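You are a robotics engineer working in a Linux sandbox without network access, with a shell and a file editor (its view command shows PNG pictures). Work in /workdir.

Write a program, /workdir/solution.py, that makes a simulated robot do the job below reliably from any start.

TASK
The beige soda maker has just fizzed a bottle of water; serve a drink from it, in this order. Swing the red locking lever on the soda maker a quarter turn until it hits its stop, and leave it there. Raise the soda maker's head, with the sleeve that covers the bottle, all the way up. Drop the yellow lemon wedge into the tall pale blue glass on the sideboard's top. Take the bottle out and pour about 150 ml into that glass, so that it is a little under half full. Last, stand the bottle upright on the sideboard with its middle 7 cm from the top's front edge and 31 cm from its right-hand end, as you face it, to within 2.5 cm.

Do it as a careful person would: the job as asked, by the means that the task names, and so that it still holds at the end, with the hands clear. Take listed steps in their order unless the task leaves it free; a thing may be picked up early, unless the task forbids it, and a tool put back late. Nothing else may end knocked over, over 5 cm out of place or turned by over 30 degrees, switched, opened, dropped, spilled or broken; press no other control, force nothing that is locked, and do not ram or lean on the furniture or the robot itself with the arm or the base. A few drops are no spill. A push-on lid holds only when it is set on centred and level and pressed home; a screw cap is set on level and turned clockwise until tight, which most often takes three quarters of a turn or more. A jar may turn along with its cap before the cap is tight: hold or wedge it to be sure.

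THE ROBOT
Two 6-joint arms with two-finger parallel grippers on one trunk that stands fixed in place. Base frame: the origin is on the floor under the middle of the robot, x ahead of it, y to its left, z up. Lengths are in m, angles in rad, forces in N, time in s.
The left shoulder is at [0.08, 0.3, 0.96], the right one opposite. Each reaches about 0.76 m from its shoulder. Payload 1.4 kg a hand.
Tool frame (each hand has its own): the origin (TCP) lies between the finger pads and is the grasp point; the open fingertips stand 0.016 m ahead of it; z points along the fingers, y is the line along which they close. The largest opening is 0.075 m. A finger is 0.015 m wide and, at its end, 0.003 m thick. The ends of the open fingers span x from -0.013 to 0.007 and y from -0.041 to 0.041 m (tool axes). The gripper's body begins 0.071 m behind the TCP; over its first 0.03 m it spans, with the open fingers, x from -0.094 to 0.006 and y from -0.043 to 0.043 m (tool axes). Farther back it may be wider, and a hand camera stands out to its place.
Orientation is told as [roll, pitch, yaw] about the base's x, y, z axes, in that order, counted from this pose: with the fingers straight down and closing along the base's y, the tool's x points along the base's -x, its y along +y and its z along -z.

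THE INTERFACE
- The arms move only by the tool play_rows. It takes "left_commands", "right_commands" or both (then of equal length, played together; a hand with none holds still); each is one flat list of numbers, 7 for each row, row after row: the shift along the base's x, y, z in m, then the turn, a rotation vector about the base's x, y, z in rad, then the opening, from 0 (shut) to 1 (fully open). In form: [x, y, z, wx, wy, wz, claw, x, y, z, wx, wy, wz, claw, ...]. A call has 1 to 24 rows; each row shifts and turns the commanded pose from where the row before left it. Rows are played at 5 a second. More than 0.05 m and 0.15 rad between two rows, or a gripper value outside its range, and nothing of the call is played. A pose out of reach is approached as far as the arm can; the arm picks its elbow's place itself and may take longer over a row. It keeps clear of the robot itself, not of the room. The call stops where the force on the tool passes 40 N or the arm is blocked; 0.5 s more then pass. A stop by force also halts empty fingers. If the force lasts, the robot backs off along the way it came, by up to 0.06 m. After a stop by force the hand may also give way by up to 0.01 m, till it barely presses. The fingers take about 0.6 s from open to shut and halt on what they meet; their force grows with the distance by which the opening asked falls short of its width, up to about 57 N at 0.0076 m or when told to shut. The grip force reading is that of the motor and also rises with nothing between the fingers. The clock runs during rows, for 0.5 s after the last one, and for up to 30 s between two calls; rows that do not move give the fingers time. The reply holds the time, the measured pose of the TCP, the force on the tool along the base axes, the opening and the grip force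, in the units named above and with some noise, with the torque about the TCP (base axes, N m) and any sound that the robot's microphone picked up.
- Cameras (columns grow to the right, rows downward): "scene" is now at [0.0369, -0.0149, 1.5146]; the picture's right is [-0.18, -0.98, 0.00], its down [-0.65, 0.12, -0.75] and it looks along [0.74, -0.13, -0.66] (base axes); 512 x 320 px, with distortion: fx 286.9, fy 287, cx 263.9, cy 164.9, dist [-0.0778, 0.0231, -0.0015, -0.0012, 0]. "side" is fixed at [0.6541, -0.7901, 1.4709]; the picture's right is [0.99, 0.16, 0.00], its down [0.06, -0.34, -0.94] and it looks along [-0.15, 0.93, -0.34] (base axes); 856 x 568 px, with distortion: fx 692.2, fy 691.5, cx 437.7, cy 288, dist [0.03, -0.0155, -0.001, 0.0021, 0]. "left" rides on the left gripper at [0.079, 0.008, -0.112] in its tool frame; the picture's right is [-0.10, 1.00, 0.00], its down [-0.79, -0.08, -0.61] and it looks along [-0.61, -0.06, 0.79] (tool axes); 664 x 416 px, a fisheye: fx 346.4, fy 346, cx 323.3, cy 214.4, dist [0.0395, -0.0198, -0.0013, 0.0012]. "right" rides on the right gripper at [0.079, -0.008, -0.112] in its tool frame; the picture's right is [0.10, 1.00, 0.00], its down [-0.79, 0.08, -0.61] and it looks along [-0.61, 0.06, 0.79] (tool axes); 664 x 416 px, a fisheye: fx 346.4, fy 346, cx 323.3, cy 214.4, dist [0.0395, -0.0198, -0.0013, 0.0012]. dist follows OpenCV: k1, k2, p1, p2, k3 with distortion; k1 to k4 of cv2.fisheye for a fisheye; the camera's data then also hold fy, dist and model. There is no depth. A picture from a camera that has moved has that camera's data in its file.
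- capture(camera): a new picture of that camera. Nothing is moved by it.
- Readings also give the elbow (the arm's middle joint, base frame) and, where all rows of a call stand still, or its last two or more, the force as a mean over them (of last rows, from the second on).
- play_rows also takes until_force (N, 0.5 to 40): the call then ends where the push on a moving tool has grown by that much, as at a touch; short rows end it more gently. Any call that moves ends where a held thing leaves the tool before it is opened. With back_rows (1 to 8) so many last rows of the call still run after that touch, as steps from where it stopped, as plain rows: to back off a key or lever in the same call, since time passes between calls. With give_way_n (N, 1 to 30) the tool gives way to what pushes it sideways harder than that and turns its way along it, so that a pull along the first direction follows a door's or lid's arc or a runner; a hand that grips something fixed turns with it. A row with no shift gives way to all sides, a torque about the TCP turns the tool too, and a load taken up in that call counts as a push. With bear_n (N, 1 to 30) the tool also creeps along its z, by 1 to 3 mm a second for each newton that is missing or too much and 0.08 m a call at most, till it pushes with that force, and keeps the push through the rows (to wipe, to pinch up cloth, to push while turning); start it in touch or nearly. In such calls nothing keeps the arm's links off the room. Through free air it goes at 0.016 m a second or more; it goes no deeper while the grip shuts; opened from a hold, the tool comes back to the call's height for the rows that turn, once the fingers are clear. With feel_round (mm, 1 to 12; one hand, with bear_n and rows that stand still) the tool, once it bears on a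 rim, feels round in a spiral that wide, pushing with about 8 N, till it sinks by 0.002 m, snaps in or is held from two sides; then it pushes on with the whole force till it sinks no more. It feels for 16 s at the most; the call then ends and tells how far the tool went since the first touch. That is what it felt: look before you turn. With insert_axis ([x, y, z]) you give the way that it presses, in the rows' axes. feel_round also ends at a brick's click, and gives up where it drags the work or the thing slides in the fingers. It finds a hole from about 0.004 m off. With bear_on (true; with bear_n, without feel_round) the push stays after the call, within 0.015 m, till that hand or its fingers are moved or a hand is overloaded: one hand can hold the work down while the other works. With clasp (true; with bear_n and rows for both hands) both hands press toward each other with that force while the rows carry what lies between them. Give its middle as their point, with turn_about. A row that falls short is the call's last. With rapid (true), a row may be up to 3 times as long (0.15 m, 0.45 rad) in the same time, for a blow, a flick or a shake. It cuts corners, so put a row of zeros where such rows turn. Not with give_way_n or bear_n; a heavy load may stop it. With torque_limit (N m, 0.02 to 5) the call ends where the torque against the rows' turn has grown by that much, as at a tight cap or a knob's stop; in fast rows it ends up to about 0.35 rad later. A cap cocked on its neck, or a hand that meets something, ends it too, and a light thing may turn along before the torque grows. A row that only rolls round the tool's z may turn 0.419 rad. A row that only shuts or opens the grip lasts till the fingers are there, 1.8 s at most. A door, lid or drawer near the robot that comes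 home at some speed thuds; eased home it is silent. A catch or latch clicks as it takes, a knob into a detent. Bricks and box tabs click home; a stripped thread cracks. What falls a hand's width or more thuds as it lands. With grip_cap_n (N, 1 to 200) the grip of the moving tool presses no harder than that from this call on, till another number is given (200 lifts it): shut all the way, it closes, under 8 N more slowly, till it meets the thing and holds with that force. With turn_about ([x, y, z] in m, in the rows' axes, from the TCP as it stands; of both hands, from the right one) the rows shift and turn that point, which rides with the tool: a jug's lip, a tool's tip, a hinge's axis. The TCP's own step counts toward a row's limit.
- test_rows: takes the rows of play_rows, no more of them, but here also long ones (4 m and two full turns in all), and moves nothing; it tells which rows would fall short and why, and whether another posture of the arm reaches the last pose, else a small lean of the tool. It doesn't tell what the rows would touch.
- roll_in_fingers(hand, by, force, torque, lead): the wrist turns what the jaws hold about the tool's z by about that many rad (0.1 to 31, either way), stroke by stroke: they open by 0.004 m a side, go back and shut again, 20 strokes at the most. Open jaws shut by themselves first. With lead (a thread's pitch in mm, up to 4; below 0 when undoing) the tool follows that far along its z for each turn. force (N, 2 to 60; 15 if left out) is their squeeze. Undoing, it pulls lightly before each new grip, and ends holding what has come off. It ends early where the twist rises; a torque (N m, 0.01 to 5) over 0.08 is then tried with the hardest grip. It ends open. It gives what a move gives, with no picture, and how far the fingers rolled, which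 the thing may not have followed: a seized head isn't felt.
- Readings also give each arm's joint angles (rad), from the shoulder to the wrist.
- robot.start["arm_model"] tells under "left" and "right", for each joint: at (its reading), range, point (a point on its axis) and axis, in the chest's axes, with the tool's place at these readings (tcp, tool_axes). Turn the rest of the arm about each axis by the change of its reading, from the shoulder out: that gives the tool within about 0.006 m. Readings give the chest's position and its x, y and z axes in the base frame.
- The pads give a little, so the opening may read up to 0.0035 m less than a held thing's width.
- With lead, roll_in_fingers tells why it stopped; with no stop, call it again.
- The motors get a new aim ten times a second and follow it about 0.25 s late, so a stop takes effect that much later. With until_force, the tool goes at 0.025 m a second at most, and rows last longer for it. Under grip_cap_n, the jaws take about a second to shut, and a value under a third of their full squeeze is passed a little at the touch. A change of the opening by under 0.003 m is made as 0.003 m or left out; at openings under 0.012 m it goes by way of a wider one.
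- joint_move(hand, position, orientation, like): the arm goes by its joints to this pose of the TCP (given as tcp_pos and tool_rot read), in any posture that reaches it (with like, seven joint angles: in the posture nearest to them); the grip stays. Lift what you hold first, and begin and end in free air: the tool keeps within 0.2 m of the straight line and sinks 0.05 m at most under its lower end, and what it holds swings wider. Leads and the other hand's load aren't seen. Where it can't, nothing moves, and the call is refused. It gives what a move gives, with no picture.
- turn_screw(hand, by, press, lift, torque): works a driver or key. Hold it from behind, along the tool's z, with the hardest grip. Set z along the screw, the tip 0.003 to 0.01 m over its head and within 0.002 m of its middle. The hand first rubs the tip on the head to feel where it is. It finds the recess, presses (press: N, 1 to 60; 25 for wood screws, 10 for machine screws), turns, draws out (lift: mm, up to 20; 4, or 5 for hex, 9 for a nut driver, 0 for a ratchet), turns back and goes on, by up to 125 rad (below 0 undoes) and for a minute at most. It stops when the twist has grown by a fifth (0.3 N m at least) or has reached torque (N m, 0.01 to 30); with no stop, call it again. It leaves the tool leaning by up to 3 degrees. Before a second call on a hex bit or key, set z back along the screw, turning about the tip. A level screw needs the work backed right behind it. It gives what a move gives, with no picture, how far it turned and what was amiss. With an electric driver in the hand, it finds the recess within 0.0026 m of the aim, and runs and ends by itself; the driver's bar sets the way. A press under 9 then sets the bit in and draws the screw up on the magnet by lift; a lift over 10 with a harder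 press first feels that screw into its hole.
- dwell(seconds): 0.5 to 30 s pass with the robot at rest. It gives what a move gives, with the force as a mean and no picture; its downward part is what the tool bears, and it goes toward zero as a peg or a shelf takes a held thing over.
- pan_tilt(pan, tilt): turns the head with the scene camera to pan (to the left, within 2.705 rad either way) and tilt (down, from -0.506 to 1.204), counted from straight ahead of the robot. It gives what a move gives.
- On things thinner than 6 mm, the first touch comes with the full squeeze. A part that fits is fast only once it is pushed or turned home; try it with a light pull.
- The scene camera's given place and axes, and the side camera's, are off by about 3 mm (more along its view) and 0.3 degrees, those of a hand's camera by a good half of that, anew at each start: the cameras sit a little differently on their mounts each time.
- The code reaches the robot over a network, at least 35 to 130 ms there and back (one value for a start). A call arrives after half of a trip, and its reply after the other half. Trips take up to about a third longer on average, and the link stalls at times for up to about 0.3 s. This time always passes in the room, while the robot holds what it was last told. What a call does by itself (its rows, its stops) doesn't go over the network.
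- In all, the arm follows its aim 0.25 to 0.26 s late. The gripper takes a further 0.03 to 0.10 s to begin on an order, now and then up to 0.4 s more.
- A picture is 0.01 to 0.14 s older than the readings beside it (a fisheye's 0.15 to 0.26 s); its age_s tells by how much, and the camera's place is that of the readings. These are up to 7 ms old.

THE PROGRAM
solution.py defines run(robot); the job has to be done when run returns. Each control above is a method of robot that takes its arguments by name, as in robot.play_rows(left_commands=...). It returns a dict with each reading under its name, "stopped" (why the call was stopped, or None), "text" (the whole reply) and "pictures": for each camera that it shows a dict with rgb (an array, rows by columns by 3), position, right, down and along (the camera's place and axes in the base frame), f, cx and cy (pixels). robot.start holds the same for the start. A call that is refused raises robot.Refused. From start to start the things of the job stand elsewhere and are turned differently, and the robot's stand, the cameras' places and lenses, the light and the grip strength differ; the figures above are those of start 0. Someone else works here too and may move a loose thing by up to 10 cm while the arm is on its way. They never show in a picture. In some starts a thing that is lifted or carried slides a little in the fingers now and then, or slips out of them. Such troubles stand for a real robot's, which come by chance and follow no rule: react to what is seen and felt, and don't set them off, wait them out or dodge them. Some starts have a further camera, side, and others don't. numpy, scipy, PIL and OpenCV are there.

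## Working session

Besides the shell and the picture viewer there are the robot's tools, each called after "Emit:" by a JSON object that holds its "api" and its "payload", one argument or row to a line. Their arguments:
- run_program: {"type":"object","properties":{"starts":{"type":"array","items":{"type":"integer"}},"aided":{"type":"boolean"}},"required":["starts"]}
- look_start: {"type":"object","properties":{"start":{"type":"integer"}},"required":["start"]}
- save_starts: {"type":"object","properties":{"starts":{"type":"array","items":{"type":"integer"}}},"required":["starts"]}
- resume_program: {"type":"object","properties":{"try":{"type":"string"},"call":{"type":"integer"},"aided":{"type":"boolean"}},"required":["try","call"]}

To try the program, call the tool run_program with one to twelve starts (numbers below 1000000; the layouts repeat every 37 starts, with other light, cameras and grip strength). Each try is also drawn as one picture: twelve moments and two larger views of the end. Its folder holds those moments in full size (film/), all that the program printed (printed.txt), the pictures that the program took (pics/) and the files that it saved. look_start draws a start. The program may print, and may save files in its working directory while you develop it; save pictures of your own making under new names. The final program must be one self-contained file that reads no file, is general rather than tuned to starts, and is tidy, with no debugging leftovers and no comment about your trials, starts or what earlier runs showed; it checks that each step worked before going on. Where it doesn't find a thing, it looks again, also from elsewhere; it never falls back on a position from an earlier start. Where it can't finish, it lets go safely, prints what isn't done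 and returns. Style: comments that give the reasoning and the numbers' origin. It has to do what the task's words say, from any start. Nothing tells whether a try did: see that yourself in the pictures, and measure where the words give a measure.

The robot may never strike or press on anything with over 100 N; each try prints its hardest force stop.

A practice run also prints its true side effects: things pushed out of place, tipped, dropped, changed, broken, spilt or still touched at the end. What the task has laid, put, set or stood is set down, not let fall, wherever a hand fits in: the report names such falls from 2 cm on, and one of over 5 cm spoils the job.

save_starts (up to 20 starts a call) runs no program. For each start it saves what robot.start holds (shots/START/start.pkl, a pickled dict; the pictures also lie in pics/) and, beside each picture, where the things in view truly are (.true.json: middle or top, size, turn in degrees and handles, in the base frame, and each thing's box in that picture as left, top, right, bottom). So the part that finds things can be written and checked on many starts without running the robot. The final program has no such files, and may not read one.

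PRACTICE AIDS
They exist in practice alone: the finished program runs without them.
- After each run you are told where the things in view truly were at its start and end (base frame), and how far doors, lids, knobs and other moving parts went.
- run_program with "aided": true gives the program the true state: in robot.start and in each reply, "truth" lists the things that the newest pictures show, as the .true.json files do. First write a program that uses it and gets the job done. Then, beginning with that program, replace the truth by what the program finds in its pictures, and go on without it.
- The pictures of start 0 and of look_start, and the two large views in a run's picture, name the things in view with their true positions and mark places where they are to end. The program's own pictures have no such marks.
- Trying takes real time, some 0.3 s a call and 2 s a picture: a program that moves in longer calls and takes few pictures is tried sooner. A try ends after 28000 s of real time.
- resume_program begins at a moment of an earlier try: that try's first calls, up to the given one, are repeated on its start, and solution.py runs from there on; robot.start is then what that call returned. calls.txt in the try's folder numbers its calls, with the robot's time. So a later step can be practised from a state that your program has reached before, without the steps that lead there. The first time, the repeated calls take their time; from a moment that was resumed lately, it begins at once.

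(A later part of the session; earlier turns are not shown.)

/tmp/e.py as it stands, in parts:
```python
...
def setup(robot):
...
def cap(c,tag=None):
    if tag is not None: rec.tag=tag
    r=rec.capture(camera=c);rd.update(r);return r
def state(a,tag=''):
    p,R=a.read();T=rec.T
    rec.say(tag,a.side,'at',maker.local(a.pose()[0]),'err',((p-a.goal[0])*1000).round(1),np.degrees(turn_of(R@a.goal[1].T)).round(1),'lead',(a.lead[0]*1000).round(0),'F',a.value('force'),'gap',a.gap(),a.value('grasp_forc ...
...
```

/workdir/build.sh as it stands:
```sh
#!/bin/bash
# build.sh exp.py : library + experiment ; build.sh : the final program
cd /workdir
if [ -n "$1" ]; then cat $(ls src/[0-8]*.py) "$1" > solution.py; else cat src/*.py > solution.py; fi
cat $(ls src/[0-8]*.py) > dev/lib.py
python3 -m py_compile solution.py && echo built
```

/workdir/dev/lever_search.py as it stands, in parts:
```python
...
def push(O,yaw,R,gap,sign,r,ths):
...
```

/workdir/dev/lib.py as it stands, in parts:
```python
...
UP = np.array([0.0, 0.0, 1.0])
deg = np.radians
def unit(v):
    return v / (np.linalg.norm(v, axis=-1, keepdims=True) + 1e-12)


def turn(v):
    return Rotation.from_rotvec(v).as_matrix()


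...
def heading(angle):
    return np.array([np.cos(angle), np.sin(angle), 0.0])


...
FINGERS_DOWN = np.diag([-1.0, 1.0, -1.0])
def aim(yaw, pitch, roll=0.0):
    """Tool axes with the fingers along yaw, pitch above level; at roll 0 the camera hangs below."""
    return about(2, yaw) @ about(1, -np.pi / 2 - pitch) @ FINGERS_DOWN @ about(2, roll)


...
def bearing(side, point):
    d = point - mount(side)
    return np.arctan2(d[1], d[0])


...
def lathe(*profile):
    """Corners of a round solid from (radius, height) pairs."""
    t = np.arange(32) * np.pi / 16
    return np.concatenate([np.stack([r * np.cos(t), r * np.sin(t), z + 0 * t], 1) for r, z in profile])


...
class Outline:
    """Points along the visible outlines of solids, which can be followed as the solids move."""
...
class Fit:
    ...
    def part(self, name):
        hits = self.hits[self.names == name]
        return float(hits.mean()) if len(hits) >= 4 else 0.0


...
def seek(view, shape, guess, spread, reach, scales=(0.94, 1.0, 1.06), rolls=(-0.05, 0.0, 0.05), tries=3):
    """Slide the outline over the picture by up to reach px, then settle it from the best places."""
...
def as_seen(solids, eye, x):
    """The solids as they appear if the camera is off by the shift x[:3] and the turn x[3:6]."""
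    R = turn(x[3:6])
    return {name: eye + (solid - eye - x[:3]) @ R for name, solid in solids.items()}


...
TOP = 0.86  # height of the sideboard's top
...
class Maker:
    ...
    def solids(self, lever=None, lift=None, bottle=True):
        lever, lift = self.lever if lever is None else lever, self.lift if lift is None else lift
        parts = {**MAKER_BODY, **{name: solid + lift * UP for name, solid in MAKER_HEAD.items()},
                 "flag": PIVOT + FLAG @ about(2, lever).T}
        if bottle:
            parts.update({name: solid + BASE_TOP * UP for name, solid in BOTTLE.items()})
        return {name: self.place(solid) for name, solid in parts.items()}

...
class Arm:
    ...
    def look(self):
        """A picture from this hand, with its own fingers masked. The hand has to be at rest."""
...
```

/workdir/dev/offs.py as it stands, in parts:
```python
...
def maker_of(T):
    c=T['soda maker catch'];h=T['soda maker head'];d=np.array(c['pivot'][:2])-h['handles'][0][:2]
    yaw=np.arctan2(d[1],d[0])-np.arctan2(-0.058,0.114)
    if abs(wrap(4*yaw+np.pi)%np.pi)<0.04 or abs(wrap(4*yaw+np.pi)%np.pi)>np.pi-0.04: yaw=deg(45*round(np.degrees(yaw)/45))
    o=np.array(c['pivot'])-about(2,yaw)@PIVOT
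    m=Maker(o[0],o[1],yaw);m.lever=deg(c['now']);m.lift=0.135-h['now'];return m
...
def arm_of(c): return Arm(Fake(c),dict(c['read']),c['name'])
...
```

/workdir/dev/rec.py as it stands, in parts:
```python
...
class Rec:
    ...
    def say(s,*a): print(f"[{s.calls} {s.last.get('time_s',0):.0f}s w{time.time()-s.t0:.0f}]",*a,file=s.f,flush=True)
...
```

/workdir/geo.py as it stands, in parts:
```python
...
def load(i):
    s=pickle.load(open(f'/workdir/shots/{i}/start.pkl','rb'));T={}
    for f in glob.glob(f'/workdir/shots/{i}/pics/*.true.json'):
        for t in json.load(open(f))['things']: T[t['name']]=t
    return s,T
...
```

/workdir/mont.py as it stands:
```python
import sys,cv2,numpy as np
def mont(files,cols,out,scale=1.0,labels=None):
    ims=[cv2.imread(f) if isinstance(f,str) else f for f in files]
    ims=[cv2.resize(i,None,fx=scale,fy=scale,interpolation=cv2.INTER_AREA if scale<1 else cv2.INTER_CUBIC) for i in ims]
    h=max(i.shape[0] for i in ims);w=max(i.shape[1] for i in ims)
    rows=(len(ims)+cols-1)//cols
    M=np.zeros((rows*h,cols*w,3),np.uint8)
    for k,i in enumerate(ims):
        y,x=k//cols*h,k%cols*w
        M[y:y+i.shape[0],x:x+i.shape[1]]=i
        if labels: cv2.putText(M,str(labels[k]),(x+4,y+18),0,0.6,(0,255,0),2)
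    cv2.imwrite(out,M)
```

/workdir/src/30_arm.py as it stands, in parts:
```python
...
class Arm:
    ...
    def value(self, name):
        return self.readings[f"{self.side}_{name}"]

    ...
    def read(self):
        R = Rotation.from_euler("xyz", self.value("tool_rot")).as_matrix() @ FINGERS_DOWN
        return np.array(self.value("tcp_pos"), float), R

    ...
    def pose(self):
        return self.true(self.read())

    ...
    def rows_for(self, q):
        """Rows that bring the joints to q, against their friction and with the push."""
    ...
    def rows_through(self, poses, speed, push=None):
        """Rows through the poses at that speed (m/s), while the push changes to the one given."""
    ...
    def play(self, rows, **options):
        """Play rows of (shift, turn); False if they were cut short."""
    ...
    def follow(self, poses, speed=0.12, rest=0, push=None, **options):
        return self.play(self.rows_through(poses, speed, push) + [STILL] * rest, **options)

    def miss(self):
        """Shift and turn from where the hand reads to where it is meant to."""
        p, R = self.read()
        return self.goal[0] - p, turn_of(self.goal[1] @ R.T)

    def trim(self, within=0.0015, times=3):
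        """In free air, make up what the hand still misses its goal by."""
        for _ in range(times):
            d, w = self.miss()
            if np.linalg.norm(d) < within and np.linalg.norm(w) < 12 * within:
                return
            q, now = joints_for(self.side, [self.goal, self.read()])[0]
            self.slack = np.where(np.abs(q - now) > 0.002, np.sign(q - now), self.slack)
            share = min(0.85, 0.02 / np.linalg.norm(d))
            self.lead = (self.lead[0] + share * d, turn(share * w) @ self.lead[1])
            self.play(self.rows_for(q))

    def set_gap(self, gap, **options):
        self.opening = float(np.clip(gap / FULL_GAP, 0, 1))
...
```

```bash
cd /workdir; python3 - <<'E'
import pickle,glob
c=pickle.load(open(sorted(glob.glob('runs/030_start23/cap*'))[0],'rb'))
for k in ('soda bottle','tall glass','lemon wedge','sideboard'): print(c['T'].get(k))
E
cut -c1-200 runs/021_start23/log.txt; cut -c1-200 runs/020_start23/log.txt | tail -22; cat dev/show.py dev/offs.py; ls runs/020_start23 runs/021_start23; tail -30 runs/020_start23/calls.txt | cut -c1-100
```

```text
{'name': 'soda bottle', 'centre': [0.574, -0.394, 1.122], 'size': [0.08, 0.08, 0.23], 'yaw': 156.0, 'tilt': 3, 'foot_top_z': [1.004, 1.239]}
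{'name': 'tall glass', 'centre': [0.622, -0.183, 0.925], 'size': [0.072, 0.07, 0.13], 'yaw': 136.0, 'tilt': 0, 'foot_top_z': [0.86, 0.99]}
{'name': 'lemon wedge', 'centre': [0.613, -0.195, 0.884], 'size': [0.044, 0.014, 0.014], 'yaw': 99.0, 'tilt': 64, 'foot_top_z': [0.863, 0.905]}
{'name': 'sideboard', 'top': [0.511, 0.76, 0.86], 'size': [0.1, 1.96], 'yaw': -180.0}
[3 245s w18] shut right at [-0.      0.0047  1.0897] err [ 1.5  5.2 -3.7] [-0.1  0.5  0.7] lead [0. 0. 0.] F [-5.6, -2.4, 0.1] gap 0.0512 57.8 | lever 90.0 head 0.0002
[4 245s w20] shut bottle [0.642, -0.005, 0.989] tilt 0 yaw -166.0 [0.874, 1.104] {}
[5 246s w23] 2.0 [-1.1319 -5.2933  2.2433] [-4.7, -1.2, -2.3]
[6 247s w27] 3.0 [-1.1319 -5.2933  1.9433] [-2.0, -1.7, 0.0]
[7 248s w30] 3.6 [-1.2319 -5.1933  1.5433] [-2.8, -1.1, -2.7]
[8 249s w32] 4.2 [-1.2319 -5.2933  1.0433] [-3.6, -0.4, -3.1]
[9 250s w36] 4.8 [-1.2319 -5.1933  0.1433] [-1.6, -0.7, -4.0]
[10 252s w40]    !! ['stopped in row 2 (right hand): the arm was blocked; the commanded pose is now the measured one']
[10 252s w40] 5.4 [0. 0. 0.] [0.4, 0.0, 0.6]
[11 253s w46] 6.0 [ -1.1319   0.4067 -12.5567] [7.0, 3.4, -2.7]
[12 253s w48] lifted bottle [0.645, -0.01, 0.99] tilt 2 yaw -168.0 [0.873, 1.106] {}
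[14 256s w60] out4 right at [-0.0422 -0.0102  1.1195] err [-0.  -1.6 24.1] [ 1.4 -2.8 -0.4] lead [0. 0. 0.] F [5.0, 4.2, -2.9] gap 0.0339 57.7 | lever 90.0 head 0.0003
[15 256s w62] out4 bottle [0.616, -0.03, 0.991] tilt 6 yaw -168.0 [0.872, 1.111] {}
[16 259s w71] out12 right at [-0.119  -0.028   1.1148] err [ 1.3 -1.7  1.4] [-0.3  0.4 -0.6] lead [0. 0. 0.] F [5.3, 2.7, -4.3] gap 0.0339 58.5 | lever 90.0 head 0.0003
[17 259s w73] out12 bottle [0.539, -0.071, 0.987] tilt 3 yaw -168.0 [0.869, 1.105] {}
[19 260s w78] trim right at [-0.12   -0.026   1.1127] err [-0.1  0.  -0.7] [0.1 0.6 0.4] lead [-1.  1. -1.] F [4.6, 2.7, -2.0] gap 0.0339 58.0 | lever 90.0 head 0.0003
[20 260s w79] trim bottle [0.537, -0.068, 0.985] tilt 3 yaw -167.0 [0.868, 1.103] {}
[0 213s w0] restored
[2 213s w4] s0 shift [-0.0286 -0.0063  0.0217] spare [0.0419] {'name': 'lemon wedge', 'centre': [0.574, -0.152, 1.039], 'size': [0.044, 0.014, 0.014], 'yaw': 143.0, 'tilt': 46, 'foot_top_z': [1.018, 1
[4 215s w20] short shift [-0.0362 -0.003   0.024 ] spare [0.0704] {'name': 'lemon wedge', 'centre': [0.569, -0.141, 1.035], 'size': [0.044, 0.014, 0.014], 'yaw': 146.0, 'tilt': 66, 'foot_top_z': [1.01
[6 218s w40] over shift [-0.0398 -0.0018  0.0233] spare [0.0232] {'name': 'lemon wedge', 'centre': [0.616, -0.179, 1.036], 'size': [0.044, 0.014, 0.014], 'yaw': 147.0, 'tilt': 67, 'foot_top_z': [1.013
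[8 219s w51] over shift [-0.0411 -0.0009  0.023 ] spare [0.0206] {'name': 'lemon wedge', 'centre': [0.618, -0.179, 1.024], 'size': [0.044, 0.014, 0.014], 'yaw': 146.0, 'tilt': 66, 'foot_top_z': [1.001
[10 220s w62]    !! ['heard: thud']
[12 220s w65] {'name': 'lemon wedge', 'centre': [0.613, -0.195, 0.884], 'size': [0.044, 0.014, 0.014], 'yaw': 99.0, 'tilt': 64, 'foot_top_z': [0.863, 0.905]}
[16 227s w110] {'name': 'lemon wedge', 'centre': [0.613, -0.195, 0.884], 'size': [0.044, 0.014, 0.014], 'yaw': 99.0, 'tilt': 64, 'foot_top_z': [0.863, 0.905]}
[16 227s w110] spare [0.0843 0.0688]
[19 233s w146] fix b10 0.69 478 shift [ 11.4   0.4 -18.5] twist [-4.3  2.5 -0.3] +- [0.8 0.8 0.7 1.8 2.6 2.6]
[23 237s w172] fix b5 0.7 508 shift [ 13.9  -1.  -19.6] twist [-4.2  2.4 -1. ] +- [0.5 0.6 0.5 1.4 2.  2.5]
[25 240s w190] fix b0 0.66 507 shift [ 14.3  -0.8 -17.8] twist [-4.2  2.4 -1.4] +- [0.2 0.2 0.4 1.3 1.4 2.1]
[25 240s w190] b0 right at [-0.0025  0.0005  1.0956] err [-0.3  0.3  0.4] [0.1 0.3 0. ] lead [-0. -2. 12.] F [-5.4, -3.0, -0.7] gap 0.075 0.1 | lever 90.0 head 0.0002
import sys,glob,pickle
sys.path[:0]=['/workdir','/workdir/dev']
from mont import *
from geo import *
def show(files,cols=3,scale=0.8,out='/workdir/v/a.png'):
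    ims=[];L=[]
    for f in files:
        c=pickle.load(open(f,'rb'));im=c['cam']['rgb'][:,:,::-1].copy()
        if c['name'] in('left','right'): im=im[::-1,::-1].copy()
        if im.shape[1]!=664: im=cv2.resize(im,(664,int(664*im.shape[0]/im.shape[1])))
        ims.append(im);L.append(f.split('/')[-1][3:-4])
    mont(ims,cols,out,scale,L)
if __name__=='__main__':
    d=glob.glob(f'/workdir/runs/{sys.argv[1]}*')[0];fs=sorted(glob.glob(d+'/cap*.pkl'))
    if len(sys.argv)>2 and sys.argv[2]!='all': fs=[f for f in fs if int(f.split('/')[-1][3:].split('_')[0]) in eval(sys.argv[2]+',')] 
    show(fs,int(sys.argv[3]) if len(sys.argv)>3 else 3,float(sys.argv[4]) if len(sys.argv)>4 else 0.8)
import sys,pickle,glob;sys.path[:0]=['/workdir','/workdir/dev']
from lib import *
np.set_printoptions(precision=1,suppress=True,linewidth=200)
def maker_of(T):
    c=T['soda maker catch'];h=T['soda maker head'];d=np.array(c['pivot'][:2])-h['handles'][0][:2]
    yaw=np.arctan2(d[1],d[0])-np.arctan2(-0.058,0.114)
    if abs(wrap(4*yaw+np.pi)%np.pi)<0.04 or abs(wrap(4*yaw+np.pi)%np.pi)>np.pi-0.04: yaw=deg(45*round(np.degrees(yaw)/45))
    o=np.array(c['pivot'])-about(2,yaw)@PIVOT
    m=Maker(o[0],o[1],yaw);m.lever=deg(c['now']);m.lift=0.135-h['now'];return m
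class Fake:
    def __init__(s,c): s.c=c
    def capture(s,camera): return {'pictures':{camera:s.c['cam']}}
def arm_of(c): return Arm(Fake(c),dict(c['read']),c['name'])
if __name__=='__main__':
  out=[]
  for f in sorted(glob.glob('/workdir/runs/*/cap*_left_*.pkl')+glob.glob('/workdir/runs/*/cap*_right_*.pkl')):
    c=pickle.load(open(f,'rb'))
    if 'soda maker head' not in c['T'] or 'soda maker catch' not in c['T']: continue
    try: a=arm_of(c);m=maker_of(c['T'])
    except Exception as e: continue
    v=a.look();D=m.solids()
    fit=seek(v,lambda x:as_seen(D,v.eye,x),np.zeros(6),np.r_[[0.015]*3,[0.05]*3],70)
    if fit.score<0.56 or len(fit.hits)<200: continue
    a.learn(v,fit.x);q,qt=joints_for(a.side,[a.read(),a.pose()])[0]
    out.append((f.split('/')[-2].split('start')[1],a.side,q,a.read(),a.pose(),np.array(a.value('force')),f))
    print(f.split('/')[-2][:3],out[-1][0],a.side[0],f.split('_')[-1][:-4].ljust(7),round(fit.score,2),'q',np.degrees(q).round(0),'d',np.degrees(qt-q),'sh',a.shift*1000,flush=True)
  pickle.dump(out,open('/tmp/offs.pkl','wb'))
runs/020_start23:
calls.txt
cap01_scene_.pkl
cap02_left_s0.pkl
cap03_left_short.pkl
cap04_left_over.pkl
cap05_left_over.pkl
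cap06_side_over.pkl
cap07_left_open.pkl
cap08_scene_open.pkl
cap09_scene_dropped.pkl
cap10_side_dropped.pkl
cap11_right_b10.pkl
cap12_right_b5.pkl
cap13_right_b0.pkl
cap14_side_b0.pkl
cap15_scene_b0.pkl
film
film.png
log.txt
pics
printed.txt
raw.txt
solution.py
states.pkl

runs/021_start23:
calls.txt
cap01_scene_.pkl
cap02_right_shut.pkl
cap03_side_lifted.pkl
cap04_right_lifted.pkl
cap05_right_out4.pkl
cap06_right_out12.pkl
cap07_side_out12.pkl
cap08_scene_out12.pkl
film
film.png
log.txt
pics
printed.txt
raw.txt
solution.py
states.pkl
180 211.3 s capture
181 212.8 s play_rows
182 212.9 s capture
183 213.1 s capture
184 213.2 s capture
185 215.1 s play_rows
186 215.2 s capture
187 217.5 s play_rows
188 217.6 s capture
189 218.7 s play_rows
190 218.8 s capture
191 218.9 s capture
192 220.4 s play_rows
193 220.5 s capture
194 220.7 s capture
195 223.2 s play_rows
196 227.1 s play_rows
197 227.2 s capture
198 227.4 s capture
199 231.9 s play_rows
200 232.8 s play_rows
201 232.9 s capture
202 235.0 s play_rows
203 235.8 s play_rows
204 236.7 s play_rows
205 236.9 s capture
206 239.6 s play_rows
207 239.7 s capture
208 240.3 s capture
209 240.5 s capture
```

```bash
cd /workdir; python3 - <<'E'
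import re
s=open('src/30_arm.py').read()
s=s.replace('''    def miss(self):''','''    def hop(self):
        """Go to the pose last worked out by a joint move, which a sagging load can't stop as it stops rows."""
        p, R = self.told
        angles = Rotation.from_matrix(R @ FINGERS_DOWN).as_euler("xyz")
        self.readings.update(self.robot.joint_move(hand=self.side, position=p.tolist(), orientation=angles.tolist(),
                                                   like=list(self.value("joint angles"))))
        return not self.readings["stopped"]

    def step_to(self, pose, push=None):
        """A short move with a load."""
        self.rows_through([pose], 0.1, push)
        return self.hop()

    def miss(self):''')
s=s.replace('''            self.play(self.rows_for(q))

    def set_gap''','''            rows = self.rows_for(q)
            self.hop() if self.push.any() else self.play(rows)

    def set_gap''')
open('src/30_arm.py','w').write(s)
E
cat > dev/e1.py <<'E'
def bot(tag):
    b=rec.T['soda bottle'];rec.say(tag,'bottle',b['centre'],'tilt',b['tilt'],b['foot_top_z'],{k:v for k,v in b.items() if k not in('name','centre','size','yaw','tilt','foot_top_z')},{k:v for k,v in rec.T['tall glass'].items() if k not in('name','size','yaw','foot_top_z')})
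def run(robot):
    setup(robot);a=arms['right']
    a.set_gap(0,grip_cap_n=200);cap('right','shut');state(a,'shut');bot('shut')
    p,R=a.pose();a.goal=a.read();back=-unit(R[:,2]*[1,1,0]);a.push_at=R.T@(-0.14*UP)
    rows=a.rows_through([(p,R)],0.03,4.0*UP)+a.rows_through([(p+0.035*back,R)],0.04,4.8*UP)+a.rows_through([(p+0.12*back+0.035*UP,R)],0.08,5.5*UP)
    rec.say(len(rows));a.play(rows);cap('right','out');state(a,'out');bot('out')
    g=np.array(rec.T['tall glass']['centre']);g[2]=0.99
    yaw=bearing('right',g);fwd=heading(yaw);right=heading(yaw-np.pi/2)
    up=lambda th:turn(-deg(th)*fwd)
    R0=aim(yaw,deg(8))
    if (up(90)@(-UP))@right<0: up=lambda th:turn(deg(th)*fwd)
    p1=g-0.11*fwd+0.07*right+0.16*UP
    a.follow([(p+0.12*back+0.06*UP,R),(p1,R0)],0.12);cap('right','p1');state(a,'p1');bot('p1')
    p2=g+0.05*right+0.10*UP
    a.step_to((p2+0.03*right+0.03*UP,up(50)@R0));cap('right','r50');state(a,'r50');bot('r50')
    a.step_to((g+0.025*right+0.075*UP,up(68)@R0));cap('right','r68');state(a,'r68');bot('r68')
    a.trim();cap('right','r68t');state(a,'r68t');bot('r68t');cap('side');cap('scene')
E
cat dev/exp_common.py dev/e1.py > /tmp/e.py; ./build.sh /tmp/e.py
```

```text
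built
```

Emit:
{"api": "resume_program", "payload": {
  "try": "020_start23",
  "call": 209,
  "aided": true
}}

```text
start 23: the program ran to its end; ended at 254 s after 17 calls; force stops 0; side effects: soda bottle tipped; soda bottle is still touched; picture: runs/031_start23/film.png
truly, at the start (base frame, m): soda maker catch middle [0.706, -0.026, 1.176], turned to 0.0 degrees (shut 0.0, open 90.0); soda maker head middle [0.657, 0.027, 1.132], slid to 0.135 (shut 0.0, open 0.138); lemon wedge middle [0.568, 0.121, 0.867], turned -161.0 degrees; tall glass middle [0.622, -0.183, 0.925], turned 136.0 degrees; soda bottle middle [0.656, 0.027, 0.989], turned 180.0 degrees; sideboard top [0.511, 0.76, 0.86], turned -180.0 degrees; filter spigot middle [0.644, 0.287, 1.044], turned to 0.0 degrees (shut 0.0, open 60.0); linen cupboard drawer middle [0.624, 0.1, 0.733], slid to 0.0 (shut 0.0, open 0.304); water filter middle [0.734, 0.287, 0.99], turned -90.0 degrees; dispenser knob middle [0.606, 0.62, 1.026], turned to 0.0 degrees (shut 0.0, open 360.0); filter reservoir middle [0.756, 0.287, 1.145], turned -90.0 degrees; cereal dispenser middle [0.676, 0.62, 1.035], turned -90.0 degrees
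truly, at the end (base frame, m): soda maker catch middle [0.699, -0.051, 1.176], turned to 90.0 degrees (shut 0.0, open 90.0); soda maker head middle [0.641, -0.006, 1.267], slid to 0.0002 (shut 0.0, open 0.138); lemon wedge middle [0.613, -0.195, 0.884], turned 99.0 degrees; tall glass middle [0.622, -0.183, 0.925], turned 136.0 degrees; soda bottle middle [0.651, -0.299, 1.021], turned -173.0 degrees; sideboard top [0.511, 0.76, 0.86], turned -180.0 degrees; soda maker middle [0.684, 0.005, 1.08], turned -76.0 degrees; lid middle [0.85, -0.15, 0.868], turned -180.0 degrees; fizz button middle [0.645, -0.005, 1.294], slid to -0.0 (shut 0.0, open 0.003); filter spigot middle [0.644, 0.287, 1.044], turned to 0.0 degrees (shut 0.0, open 60.0); dispenser knob middle [0.606, 0.62, 1.026], turned to 0.0 degrees (shut 0.0, open 360.0); filter reservoir middle [0.756, 0.287, 1.145], turned -90.0 degrees; water filter middle [0.734, 0.287, 0.99], turned -90.0 degrees; linen cupboard drawer middle [0.624, 0.1, 0.733], slid to 0.0 (shut 0.0, open 0.304)
truly, parts that move: soda maker catch turns from 0 (shut) to 90 (open) degrees: 0 at the start, 0 to 90 on the way, 90 at the end; soda maker head slides from 0 (shut) to 138 (open) mm: 135 at the start, 0.2 to 135 on the way, 0.2 at the end; filter spigot turns from 0 (shut) to 60 (open) degrees: 0 at the start, 0 to 0 on the way, 0 at the end; linen cupboard drawer slides from 0 (shut) to 304 (open) mm: 0 at the start, 0 to 0 on the way, 0 at the end; dispenser knob turns from 0 (shut) to 360 (open) degrees: 0 at the start, 0 to 0 on the way, 0 at the end; fizz button slides from 0 (shut) to 3 (open) mm: -0 at the start, -0 to -0 on the way, -0 at the end
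```

```bash
cd /workdir; cut -c1-250 runs/031_start23/log.txt; python3 dev/show.py 031 all 3 0.75
```

```text
[0 240s w0] restored
[3 242s w11] shut right at [-0.0029 -0.0001  1.0936] err [-0.1 -0.2  0.2] [-0.1  0.2  0.1] lead [-0. -2. 12.] F [-5.7, -1.3, -0.3] gap 0.0349 57.8 | lever 90.0 head 0.0002
[3 242s w11] shut bottle [0.641, -0.005, 0.989] tilt 0 [0.874, 1.104] {} {'centre': [0.622, -0.183, 0.925], 'tilt': 0}
[3 242s w11] 12
[5 246s w23] out right at [-0.1202 -0.0261  1.1274] err [ 0.1  0.4 -1.2] [-0.2  1.5  0. ] lead [-0. -2. 12.] F [7.9, 4.1, -3.6] gap 0.0349 57.9 | lever 90.0 head 0.0002
[5 246s w23] out bottle [0.53, -0.059, 1.019] tilt 2 [0.903, 1.136] {} {'centre': [0.622, -0.183, 0.925], 'tilt': 0}
[7 249s w34] p1 right at [-0.1752 -0.2335  1.1454] err [ 0.2 -1.8 -4.6] [ 0.4  1.5 -0.3] lead [-0. -2. 12.] F [7.3, -0.2, -1.4] gap 0.0349 58.1 | lever 90.0 head 0.0002
[7 249s w34] p1 bottle [0.53, -0.269, 1.038] tilt 2 [0.921, 1.154] {} {'centre': [0.622, -0.183, 0.925], 'tilt': 0}
[9 250s w40] r50 right at [-0.0669 -0.2502  1.1327] err [-0.8 -3.7 12.7] [-0.5  0.6  0.3] lead [-0. -2. 12.] F [-3.8, -1.2, -3.8] gap 0.0349 57.7 | lever 90.0 head 0.0002
[9 250s w40] r50 bottle [0.658, -0.338, 1.063] tilt 50 [0.952, 1.174] {} {'centre': [0.622, -0.183, 0.925], 'tilt': 0}
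[11 251s w53] r68 right at [-0.0624 -0.1901  1.0658] err [0.3 1.8 0.8] [-0.1  2.6  1.5] lead [-0. -2. 12.] F [-4.6, -1.2, -2.5] gap 0.0349 58.0 | lever 90.0 head 0.0002
[11 251s w53] r68 bottle [0.652, -0.294, 1.023] tilt 67 [0.934, 1.111] {} {'centre': [0.622, -0.183, 0.925], 'tilt': 0}
[15 254s w94] r68t right at [-0.0625 -0.1911  1.0635] err [-0.1  0.6 -1.5] [0.  0.2 0.2] lead [-2. -1.  7.] F [-4.6, -1.2, -5.0] gap 0.0349 58.4 | lever 90.0 head 0.0002
[15 254s w94] r68t bottle [0.651, -0.299, 1.021] tilt 67 [0.932, 1.11] {} {'centre': [0.622, -0.183, 0.925], 'tilt': 0}
```

View /workdir/v/a.png

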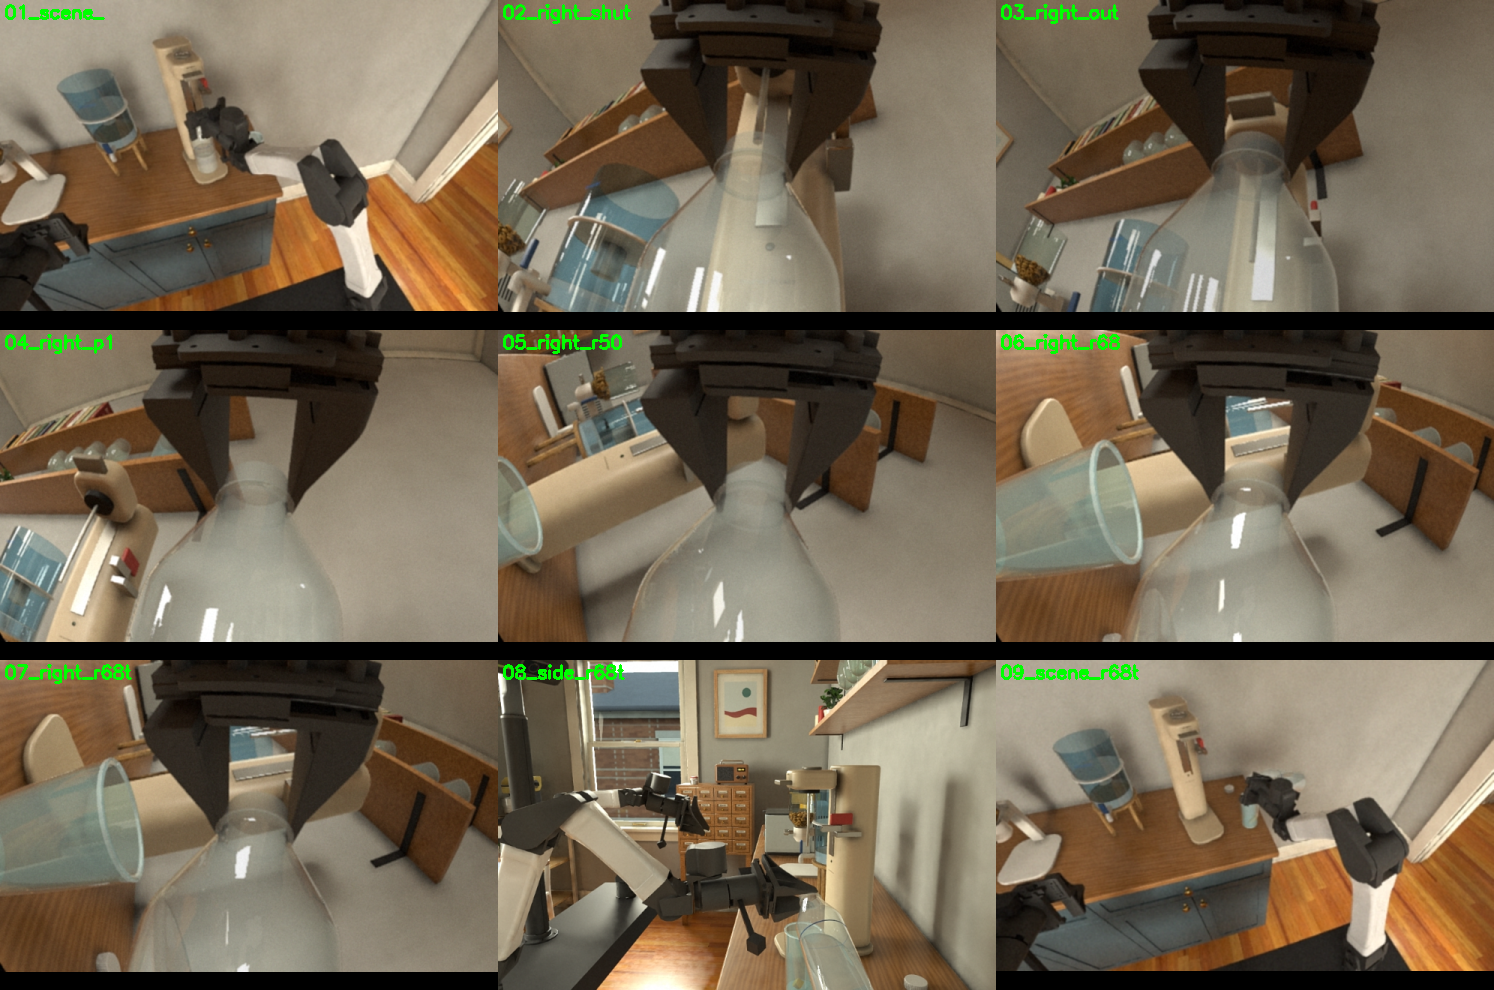

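```bash
cd /workdir; tail -3 runs/031_start23/calls.txt; cat > dev/e1.py <<'E'
def bot(tag):
    b=rec.T['soda bottle'];rec.say(tag,'bottle',b['centre'],'tilt',b['tilt'],b['foot_top_z'],{k:v for k,v in b.items() if k not in('name','centre','size','yaw','tilt','foot_top_z')},{k:v for k,v in rec.T['tall glass'].items() if k not in('name','size','yaw','foot_top_z')},rec.T['lemon wedge']['centre'])
def run(robot):
    setup(robot);a=arms['right']
    g=np.array(rec.T['tall glass']['centre']);g[2]=0.99
    yaw=bearing('right',g);fwd=heading(yaw);right=heading(yaw-np.pi/2)
    up=lambda th:turn(-deg(th)*fwd)
    R0=aim(yaw,deg(8))
    if (up(90)@(-UP))@right<0: up=lambda th:turn(deg(th)*fwd)
    for th in (74,79,82,84,86,88,90):
        a.step_to((g+0.02*right-0.004*fwd+0.055*UP,up(th)@R0));cap('right',f'a{th}');bot(f'a{th}')
        if th>=82:
            rd.update(rec.dwell(seconds=1.5));cap('right',f'b{th}');bot(f'b{th}')
        if th in(86,90): cap('side');cap('scene')
    state(a)
    a.step_to((g+0.025*right+0.075*UP,up(68)@R0));cap('right','back');bot('back');cap('side');cap('scene')
E
cat dev/exp_common.py dev/e1.py > /tmp/e.py; ./build.sh /tmp/e.py
```

```text
224 254.0 s capture
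225 254.2 s capture
226 254.3 s capture
built
```

Emit:
{"api": "resume_program", "payload": {
  "try": "031_start23",
  "call": 226,
  "aided": true
}}

```text
start 23: the program ran to its end; ended at 275 s after 33 calls; force stops 0; side effects: soda bottle tipped; soda bottle is still touched; picture: runs/032_start23/film.png
truly, at the start (base frame, m): soda maker catch middle [0.706, -0.026, 1.176], turned to 0.0 degrees (shut 0.0, open 90.0); soda maker head middle [0.657, 0.027, 1.132], slid to 0.135 (shut 0.0, open 0.138); lemon wedge middle [0.568, 0.121, 0.867], turned -161.0 degrees; tall glass middle [0.622, -0.183, 0.925], turned 136.0 degrees; soda bottle middle [0.656, 0.027, 0.989], turned 180.0 degrees; sideboard top [0.511, 0.76, 0.86], turned -180.0 degrees; filter spigot middle [0.644, 0.287, 1.044], turned to 0.0 degrees (shut 0.0, open 60.0); linen cupboard drawer middle [0.624, 0.1, 0.733], slid to 0.0 (shut 0.0, open 0.304); water filter middle [0.734, 0.287, 0.99], turned -90.0 degrees; dispenser knob middle [0.606, 0.62, 1.026], turned to 0.0 degrees (shut 0.0, open 360.0); filter reservoir middle [0.756, 0.287, 1.145], turned -90.0 degrees; cereal dispenser middle [0.676, 0.62, 1.035], turned -90.0 degrees
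truly, at the end (base frame, m): soda maker catch middle [0.699, -0.051, 1.176], turned to 90.0 degrees (shut 0.0, open 90.0); soda maker head middle [0.641, -0.006, 1.267], slid to 0.0002 (shut 0.0, open 0.138); lemon wedge middle [0.614, -0.195, 0.884], turned 99.0 degrees; tall glass middle [0.622, -0.183, 0.925], turned 136.0 degrees; soda bottle middle [0.653, -0.299, 1.038], turned -173.0 degrees; sideboard top [0.511, 0.76, 0.86], turned -180.0 degrees; soda maker middle [0.684, 0.005, 1.08], turned -76.0 degrees; fizz button middle [0.645, -0.005, 1.294], slid to -0.0 (shut 0.0, open 0.003); lid middle [0.85, -0.15, 0.868], turned -180.0 degrees; filter spigot middle [0.644, 0.287, 1.044], turned to 0.0 degrees (shut 0.0, open 60.0); dispenser knob middle [0.606, 0.62, 1.026], turned to 0.0 degrees (shut 0.0, open 360.0); filter reservoir middle [0.756, 0.287, 1.145], turned -90.0 degrees; water filter middle [0.734, 0.287, 0.99], turned -90.0 degrees
truly, parts that move: soda maker catch turns from 0 (shut) to 90 (open) degrees: 0 at the start, 0 to 90 on the way, 90 at the end; soda maker head slides from 0 (shut) to 138 (open) mm: 135 at the start, 0.2 to 135 on the way, 0.2 at the end; filter spigot turns from 0 (shut) to 60 (open) degrees: 0 at the start, 0 to 0 on the way, 0 at the end; linen cupboard drawer slides from 0 (shut) to 304 (open) mm: 0 at the start, 0 to 0 on the way, 0 at the end; dispenser knob turns from 0 (shut) to 360 (open) degrees: 0 at the start, 0 to 0 on the way, 0 at the end; fizz button slides from 0 (shut) to 3 (open) mm: -0 at the start, -0 to -0 on the way, -0 at the end
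```

```bash
cd /workdir; cut -c1-250 runs/032_start23/log.txt; python3 dev/show.py 032 "2,3,5,7,9,13,14,15,18,16,17,19" 3 0.75
```

```text
[0 254s w0] restored
[3 255s w9] a74 bottle [0.647, -0.299, 1.014] tilt 73 [0.935, 1.094] {} {'centre': [0.622, -0.183, 0.925], 'tilt': 0} [0.613, -0.195, 0.884]
[5 256s w18] a79 bottle [0.648, -0.301, 1.023] tilt 78 [0.952, 1.093] {} {'centre': [0.622, -0.183, 0.925], 'tilt': 0} [0.613, -0.195, 0.884]
[7 257s w42] a82 bottle [0.648, -0.302, 1.029] tilt 81 [0.964, 1.094] {} {'centre': [0.622, -0.183, 0.925], 'tilt': 0} [0.613, -0.195, 0.884]
[9 260s w64] b82 bottle [0.648, -0.302, 1.029] tilt 81 [0.964, 1.094] {} {'centre': [0.622, -0.183, 0.925], 'tilt': 0} [0.613, -0.195, 0.884]
[11 261s w82] a84 bottle [0.648, -0.302, 1.032] tilt 83 [0.971, 1.093] {} {'centre': [0.622, -0.183, 0.925], 'tilt': 0} [0.613, -0.195, 0.884]
[13 263s w101] b84 bottle [0.648, -0.302, 1.032] tilt 84 [0.971, 1.092] {} {'centre': [0.622, -0.183, 0.925], 'tilt': 0} [0.613, -0.195, 0.884]
[15 264s w118] a86 bottle [0.648, -0.303, 1.036] tilt 86 [0.979, 1.092] {} {'centre': [0.622, -0.183, 0.925], 'tilt': 0} [0.613, -0.195, 0.884]
[17 266s w181] b86 bottle [0.648, -0.303, 1.035] tilt 86 [0.979, 1.092] {} {'centre': [0.622, -0.183, 0.925], 'tilt': 0} [0.614, -0.195, 0.884]
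[21 267s w227] a88 bottle [0.648, -0.302, 1.041] tilt 88 [0.989, 1.094] {} {'centre': [0.622, -0.183, 0.925], 'tilt': 0} [0.614, -0.195, 0.884]
[23 270s w313] b88 bottle [0.648, -0.302, 1.041] tilt 88 [0.989, 1.094] {} {'centre': [0.622, -0.183, 0.925], 'tilt': 0} [0.614, -0.195, 0.884]
[25 271s w358] a90 bottle [0.648, -0.302, 1.048] tilt 90 [0.998, 1.097] {} {'centre': [0.622, -0.183, 0.925], 'tilt': 0} [0.614, -0.195, 0.884]
[27 273s w451] b90 bottle [0.648, -0.302, 1.048] tilt 91 [0.998, 1.098] {} {'centre': [0.622, -0.183, 0.925], 'tilt': 0} [0.614, -0.195, 0.884]
[29 273s w470]  right at [-0.0661 -0.1852  1.048 ] err [-0.3  1.3  3. ] [-1.2 -0.9  0.1] lead [-2. -1.  7.] F [0.2, -0.4, -2.5] gap 0.0349 58.0 | lever 90.0 head 0.0002
[31 274s w510] back bottle [0.653, -0.299, 1.038] tilt 68 [0.95, 1.126] {} {'centre': [0.622, -0.183, 0.925], 'tilt': 0} [0.614, -0.195, 0.884]
```

View /workdir/v/a.png

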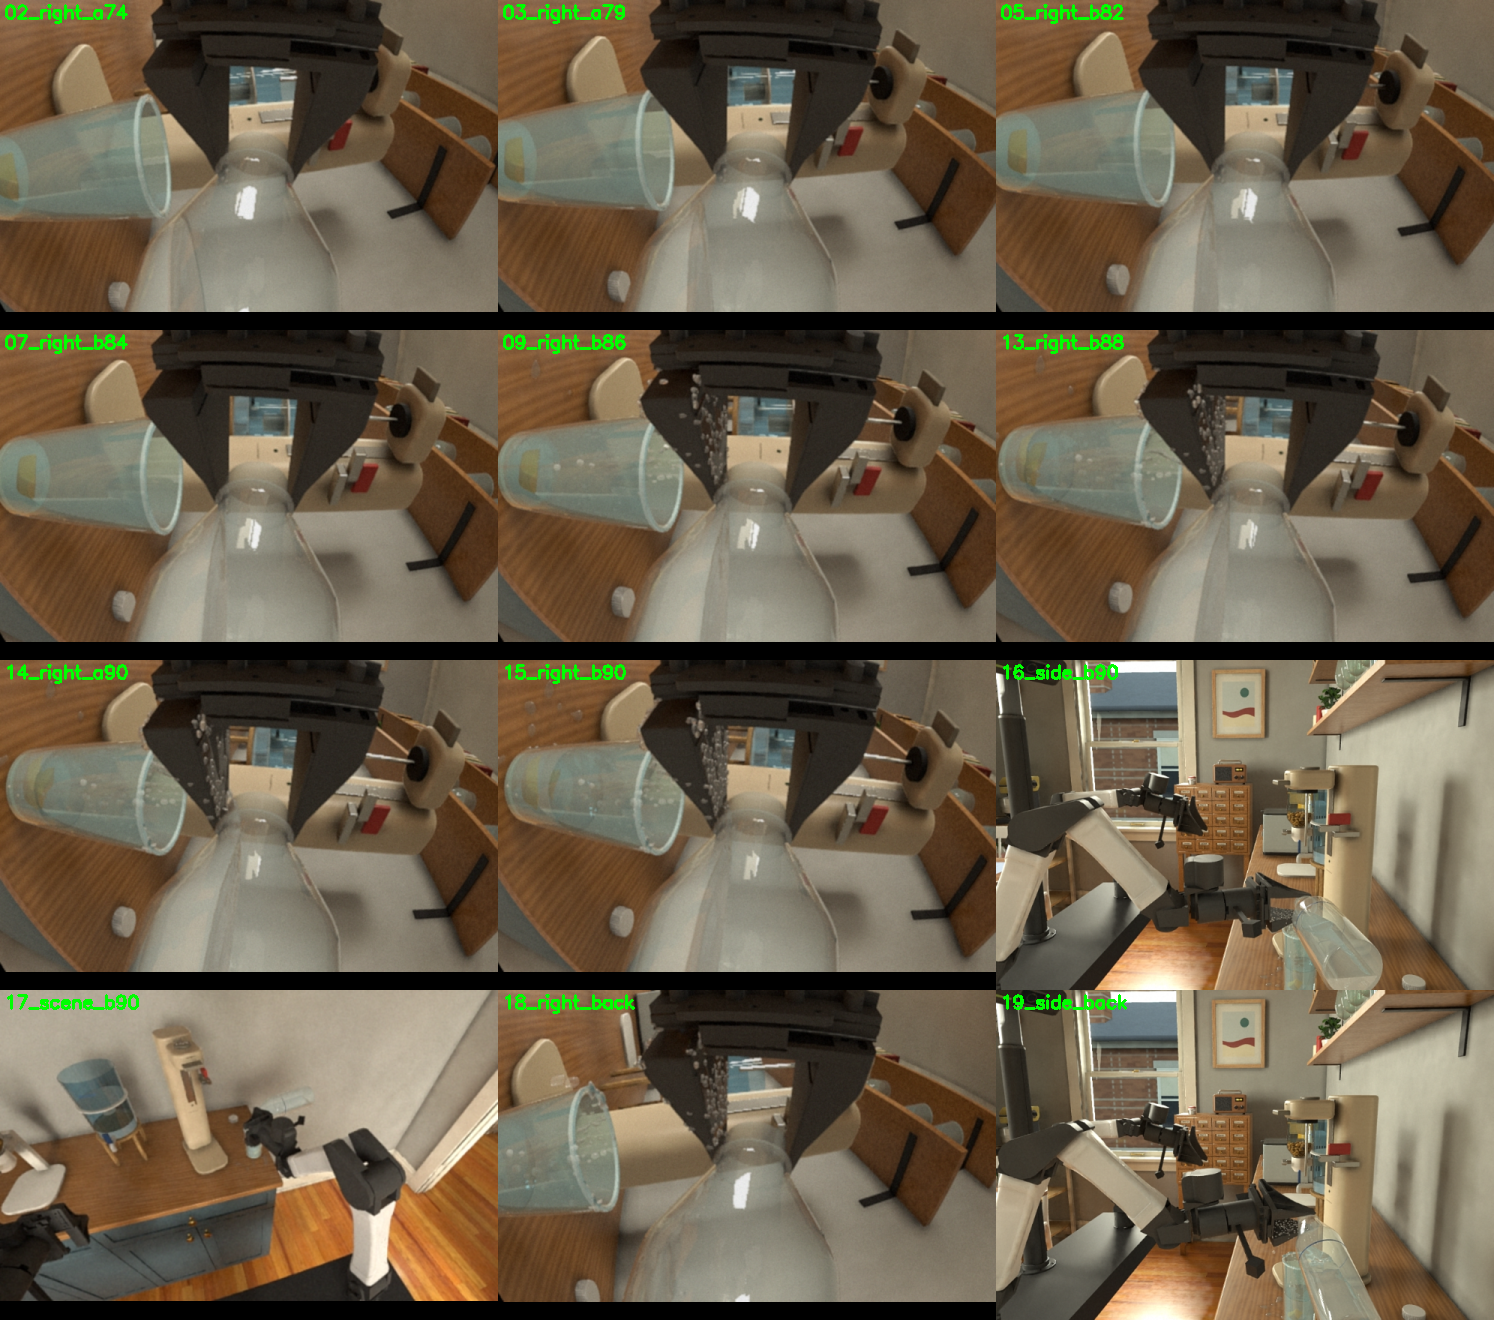

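```bash
cd /workdir; python3 - <<'E'
import pickle,glob,cv2,numpy as np
def L(n): return pickle.load(open(glob.glob(f'runs/032_start23/cap{n:02d}*')[0],'rb'))['cam']['rgb'][:,:,::-1]
a=L(15)[::-1,::-1][40:300,0:400];b=L(16)[380:568,440:700]
a=cv2.resize(a,None,fx=2.4,fy=2.4,interpolation=cv2.INTER_CUBIC);b=cv2.resize(b,None,fx=624/188,fy=624/188,interpolation=cv2.INTER_CUBIC)
cv2.imwrite('v/a.png',np.hstack([a,b[:624,:700]]))
E
cat runs/032_start23/printed.txt; grep -c . runs/032_start23/raw.txt; grep -o "heard[^|]*" runs/032_start23/raw.txt
```

```text
33
```

View /workdir/v/a.png

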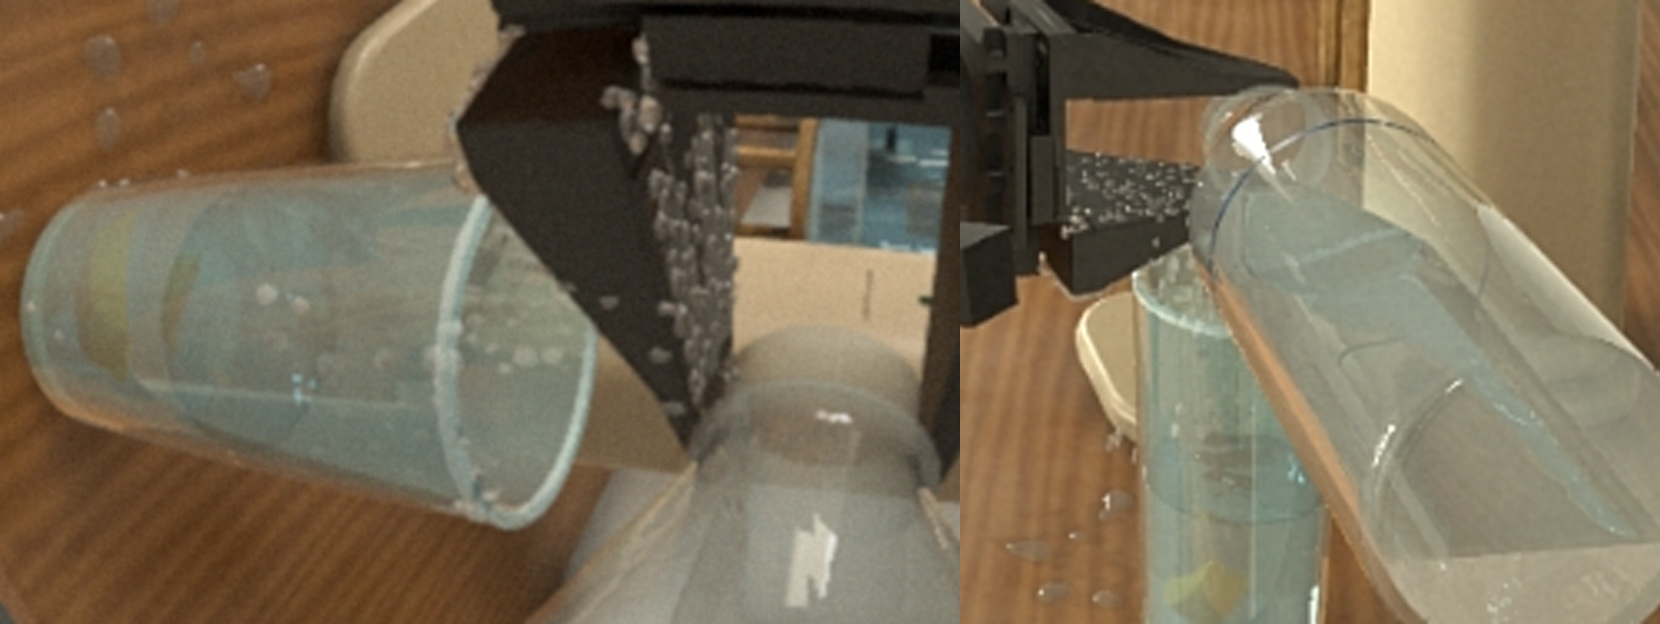

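```bash
cd /workdir; cat > dev/lev.py <<'E'
import sys;sys.path[:0]=['/workdir','/workdir/dev']
from offs import *
from mont import mont
np.set_printoptions(precision=4,suppress=True,linewidth=200)
def load(run,n): return pickle.load(open(glob.glob(f'/workdir/runs/{run}*/cap{n:02d}*')[0],'rb'))
def ring(r,z): return lathe((r,z),(r,z+0.0003))
def draw(v,solids,im,col=(0,255,0)):
    L=Outline(v,solids,3.0)
    for u in L.pixels: cv2.circle(im,tuple(int(x) for x in (u*3+1)),1,col,-1)
if __name__=='__main__':
  ims=[]
  for n in (2,3,5,7,9,13,15):
    c=load('032',n);a=arm_of(c);m=maker_of(c['T']);v=a.look();g=np.array(c['T']['tall glass']['centre'])*[1,1,0]
    D=m.solids(bottle=False);
    def shape(x):
        G={'clear glass':g+lathe((x[7],TOP),(x[6],0.99)),'clear rim':g+ring(x[6],0.99),'clear in':g+ring(x[8],0.99)}
        return as_seen({**D,**G},v.eye,x)
    f=seek(v,shape,np.r_[np.zeros(6),0.036,0.03,0.033],np.r_[[0.015]*3,[0.05]*3,0.001,0.003,0.001],70)
    print(n,round(f.score,2),f.x,[round(f.part(k),2) for k in('clear glass','clear rim','clear in','column')])
    im=cv2.resize(v.rgb[:,:,::-1],None,fx=3,fy=3,interpolation=cv2.INTER_CUBIC);draw(v,shape(f.x),im)
    ims.append(im[::-1,::-1][200:950,0:900].copy())
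  mont(ims[1:],3,'/workdir/v/a.png',0.6)
E
python3 dev/lev.py
```

```text
2 0.51 [ 0.0005 -0.0064 -0.0025 -0.0774  0.0627 -0.0312  0.0357  0.0304  0.0337] [0.59, 0.58, 0.6, 0.43]
3 0.6 [ 0.0084 -0.001  -0.0037 -0.0632  0.062  -0.0164  0.0349  0.0309  0.0339] [0.71, 0.54, 0.67, 0.54]
5 0.57 [ 0.0092 -0.002  -0.0051 -0.0637  0.0597 -0.0149  0.0374  0.0284  0.0317] [0.51, 0.62, 0.44, 0.59]
7 0.59 [ 0.009  -0.0015 -0.006  -0.0611  0.0575 -0.0154  0.0368  0.0284  0.0317] [0.62, 0.4, 0.49, 0.63]
9 0.59 [ 0.0084 -0.0042 -0.0022 -0.0728  0.0657 -0.0124  0.0382  0.0292  0.0314] [0.61, 0.76, 0.53, 0.6]
13 0.61 [ 0.0097 -0.0009 -0.0071 -0.059   0.0562 -0.0139  0.0368  0.0277  0.0339] [0.62, 0.59, 0.6, 0.63]
15 0.6 [ 0.0094 -0.0017 -0.0054 -0.0643  0.0576 -0.0148  0.037   0.0281  0.0338] [0.71, 0.6, 0.56, 0.6]
```

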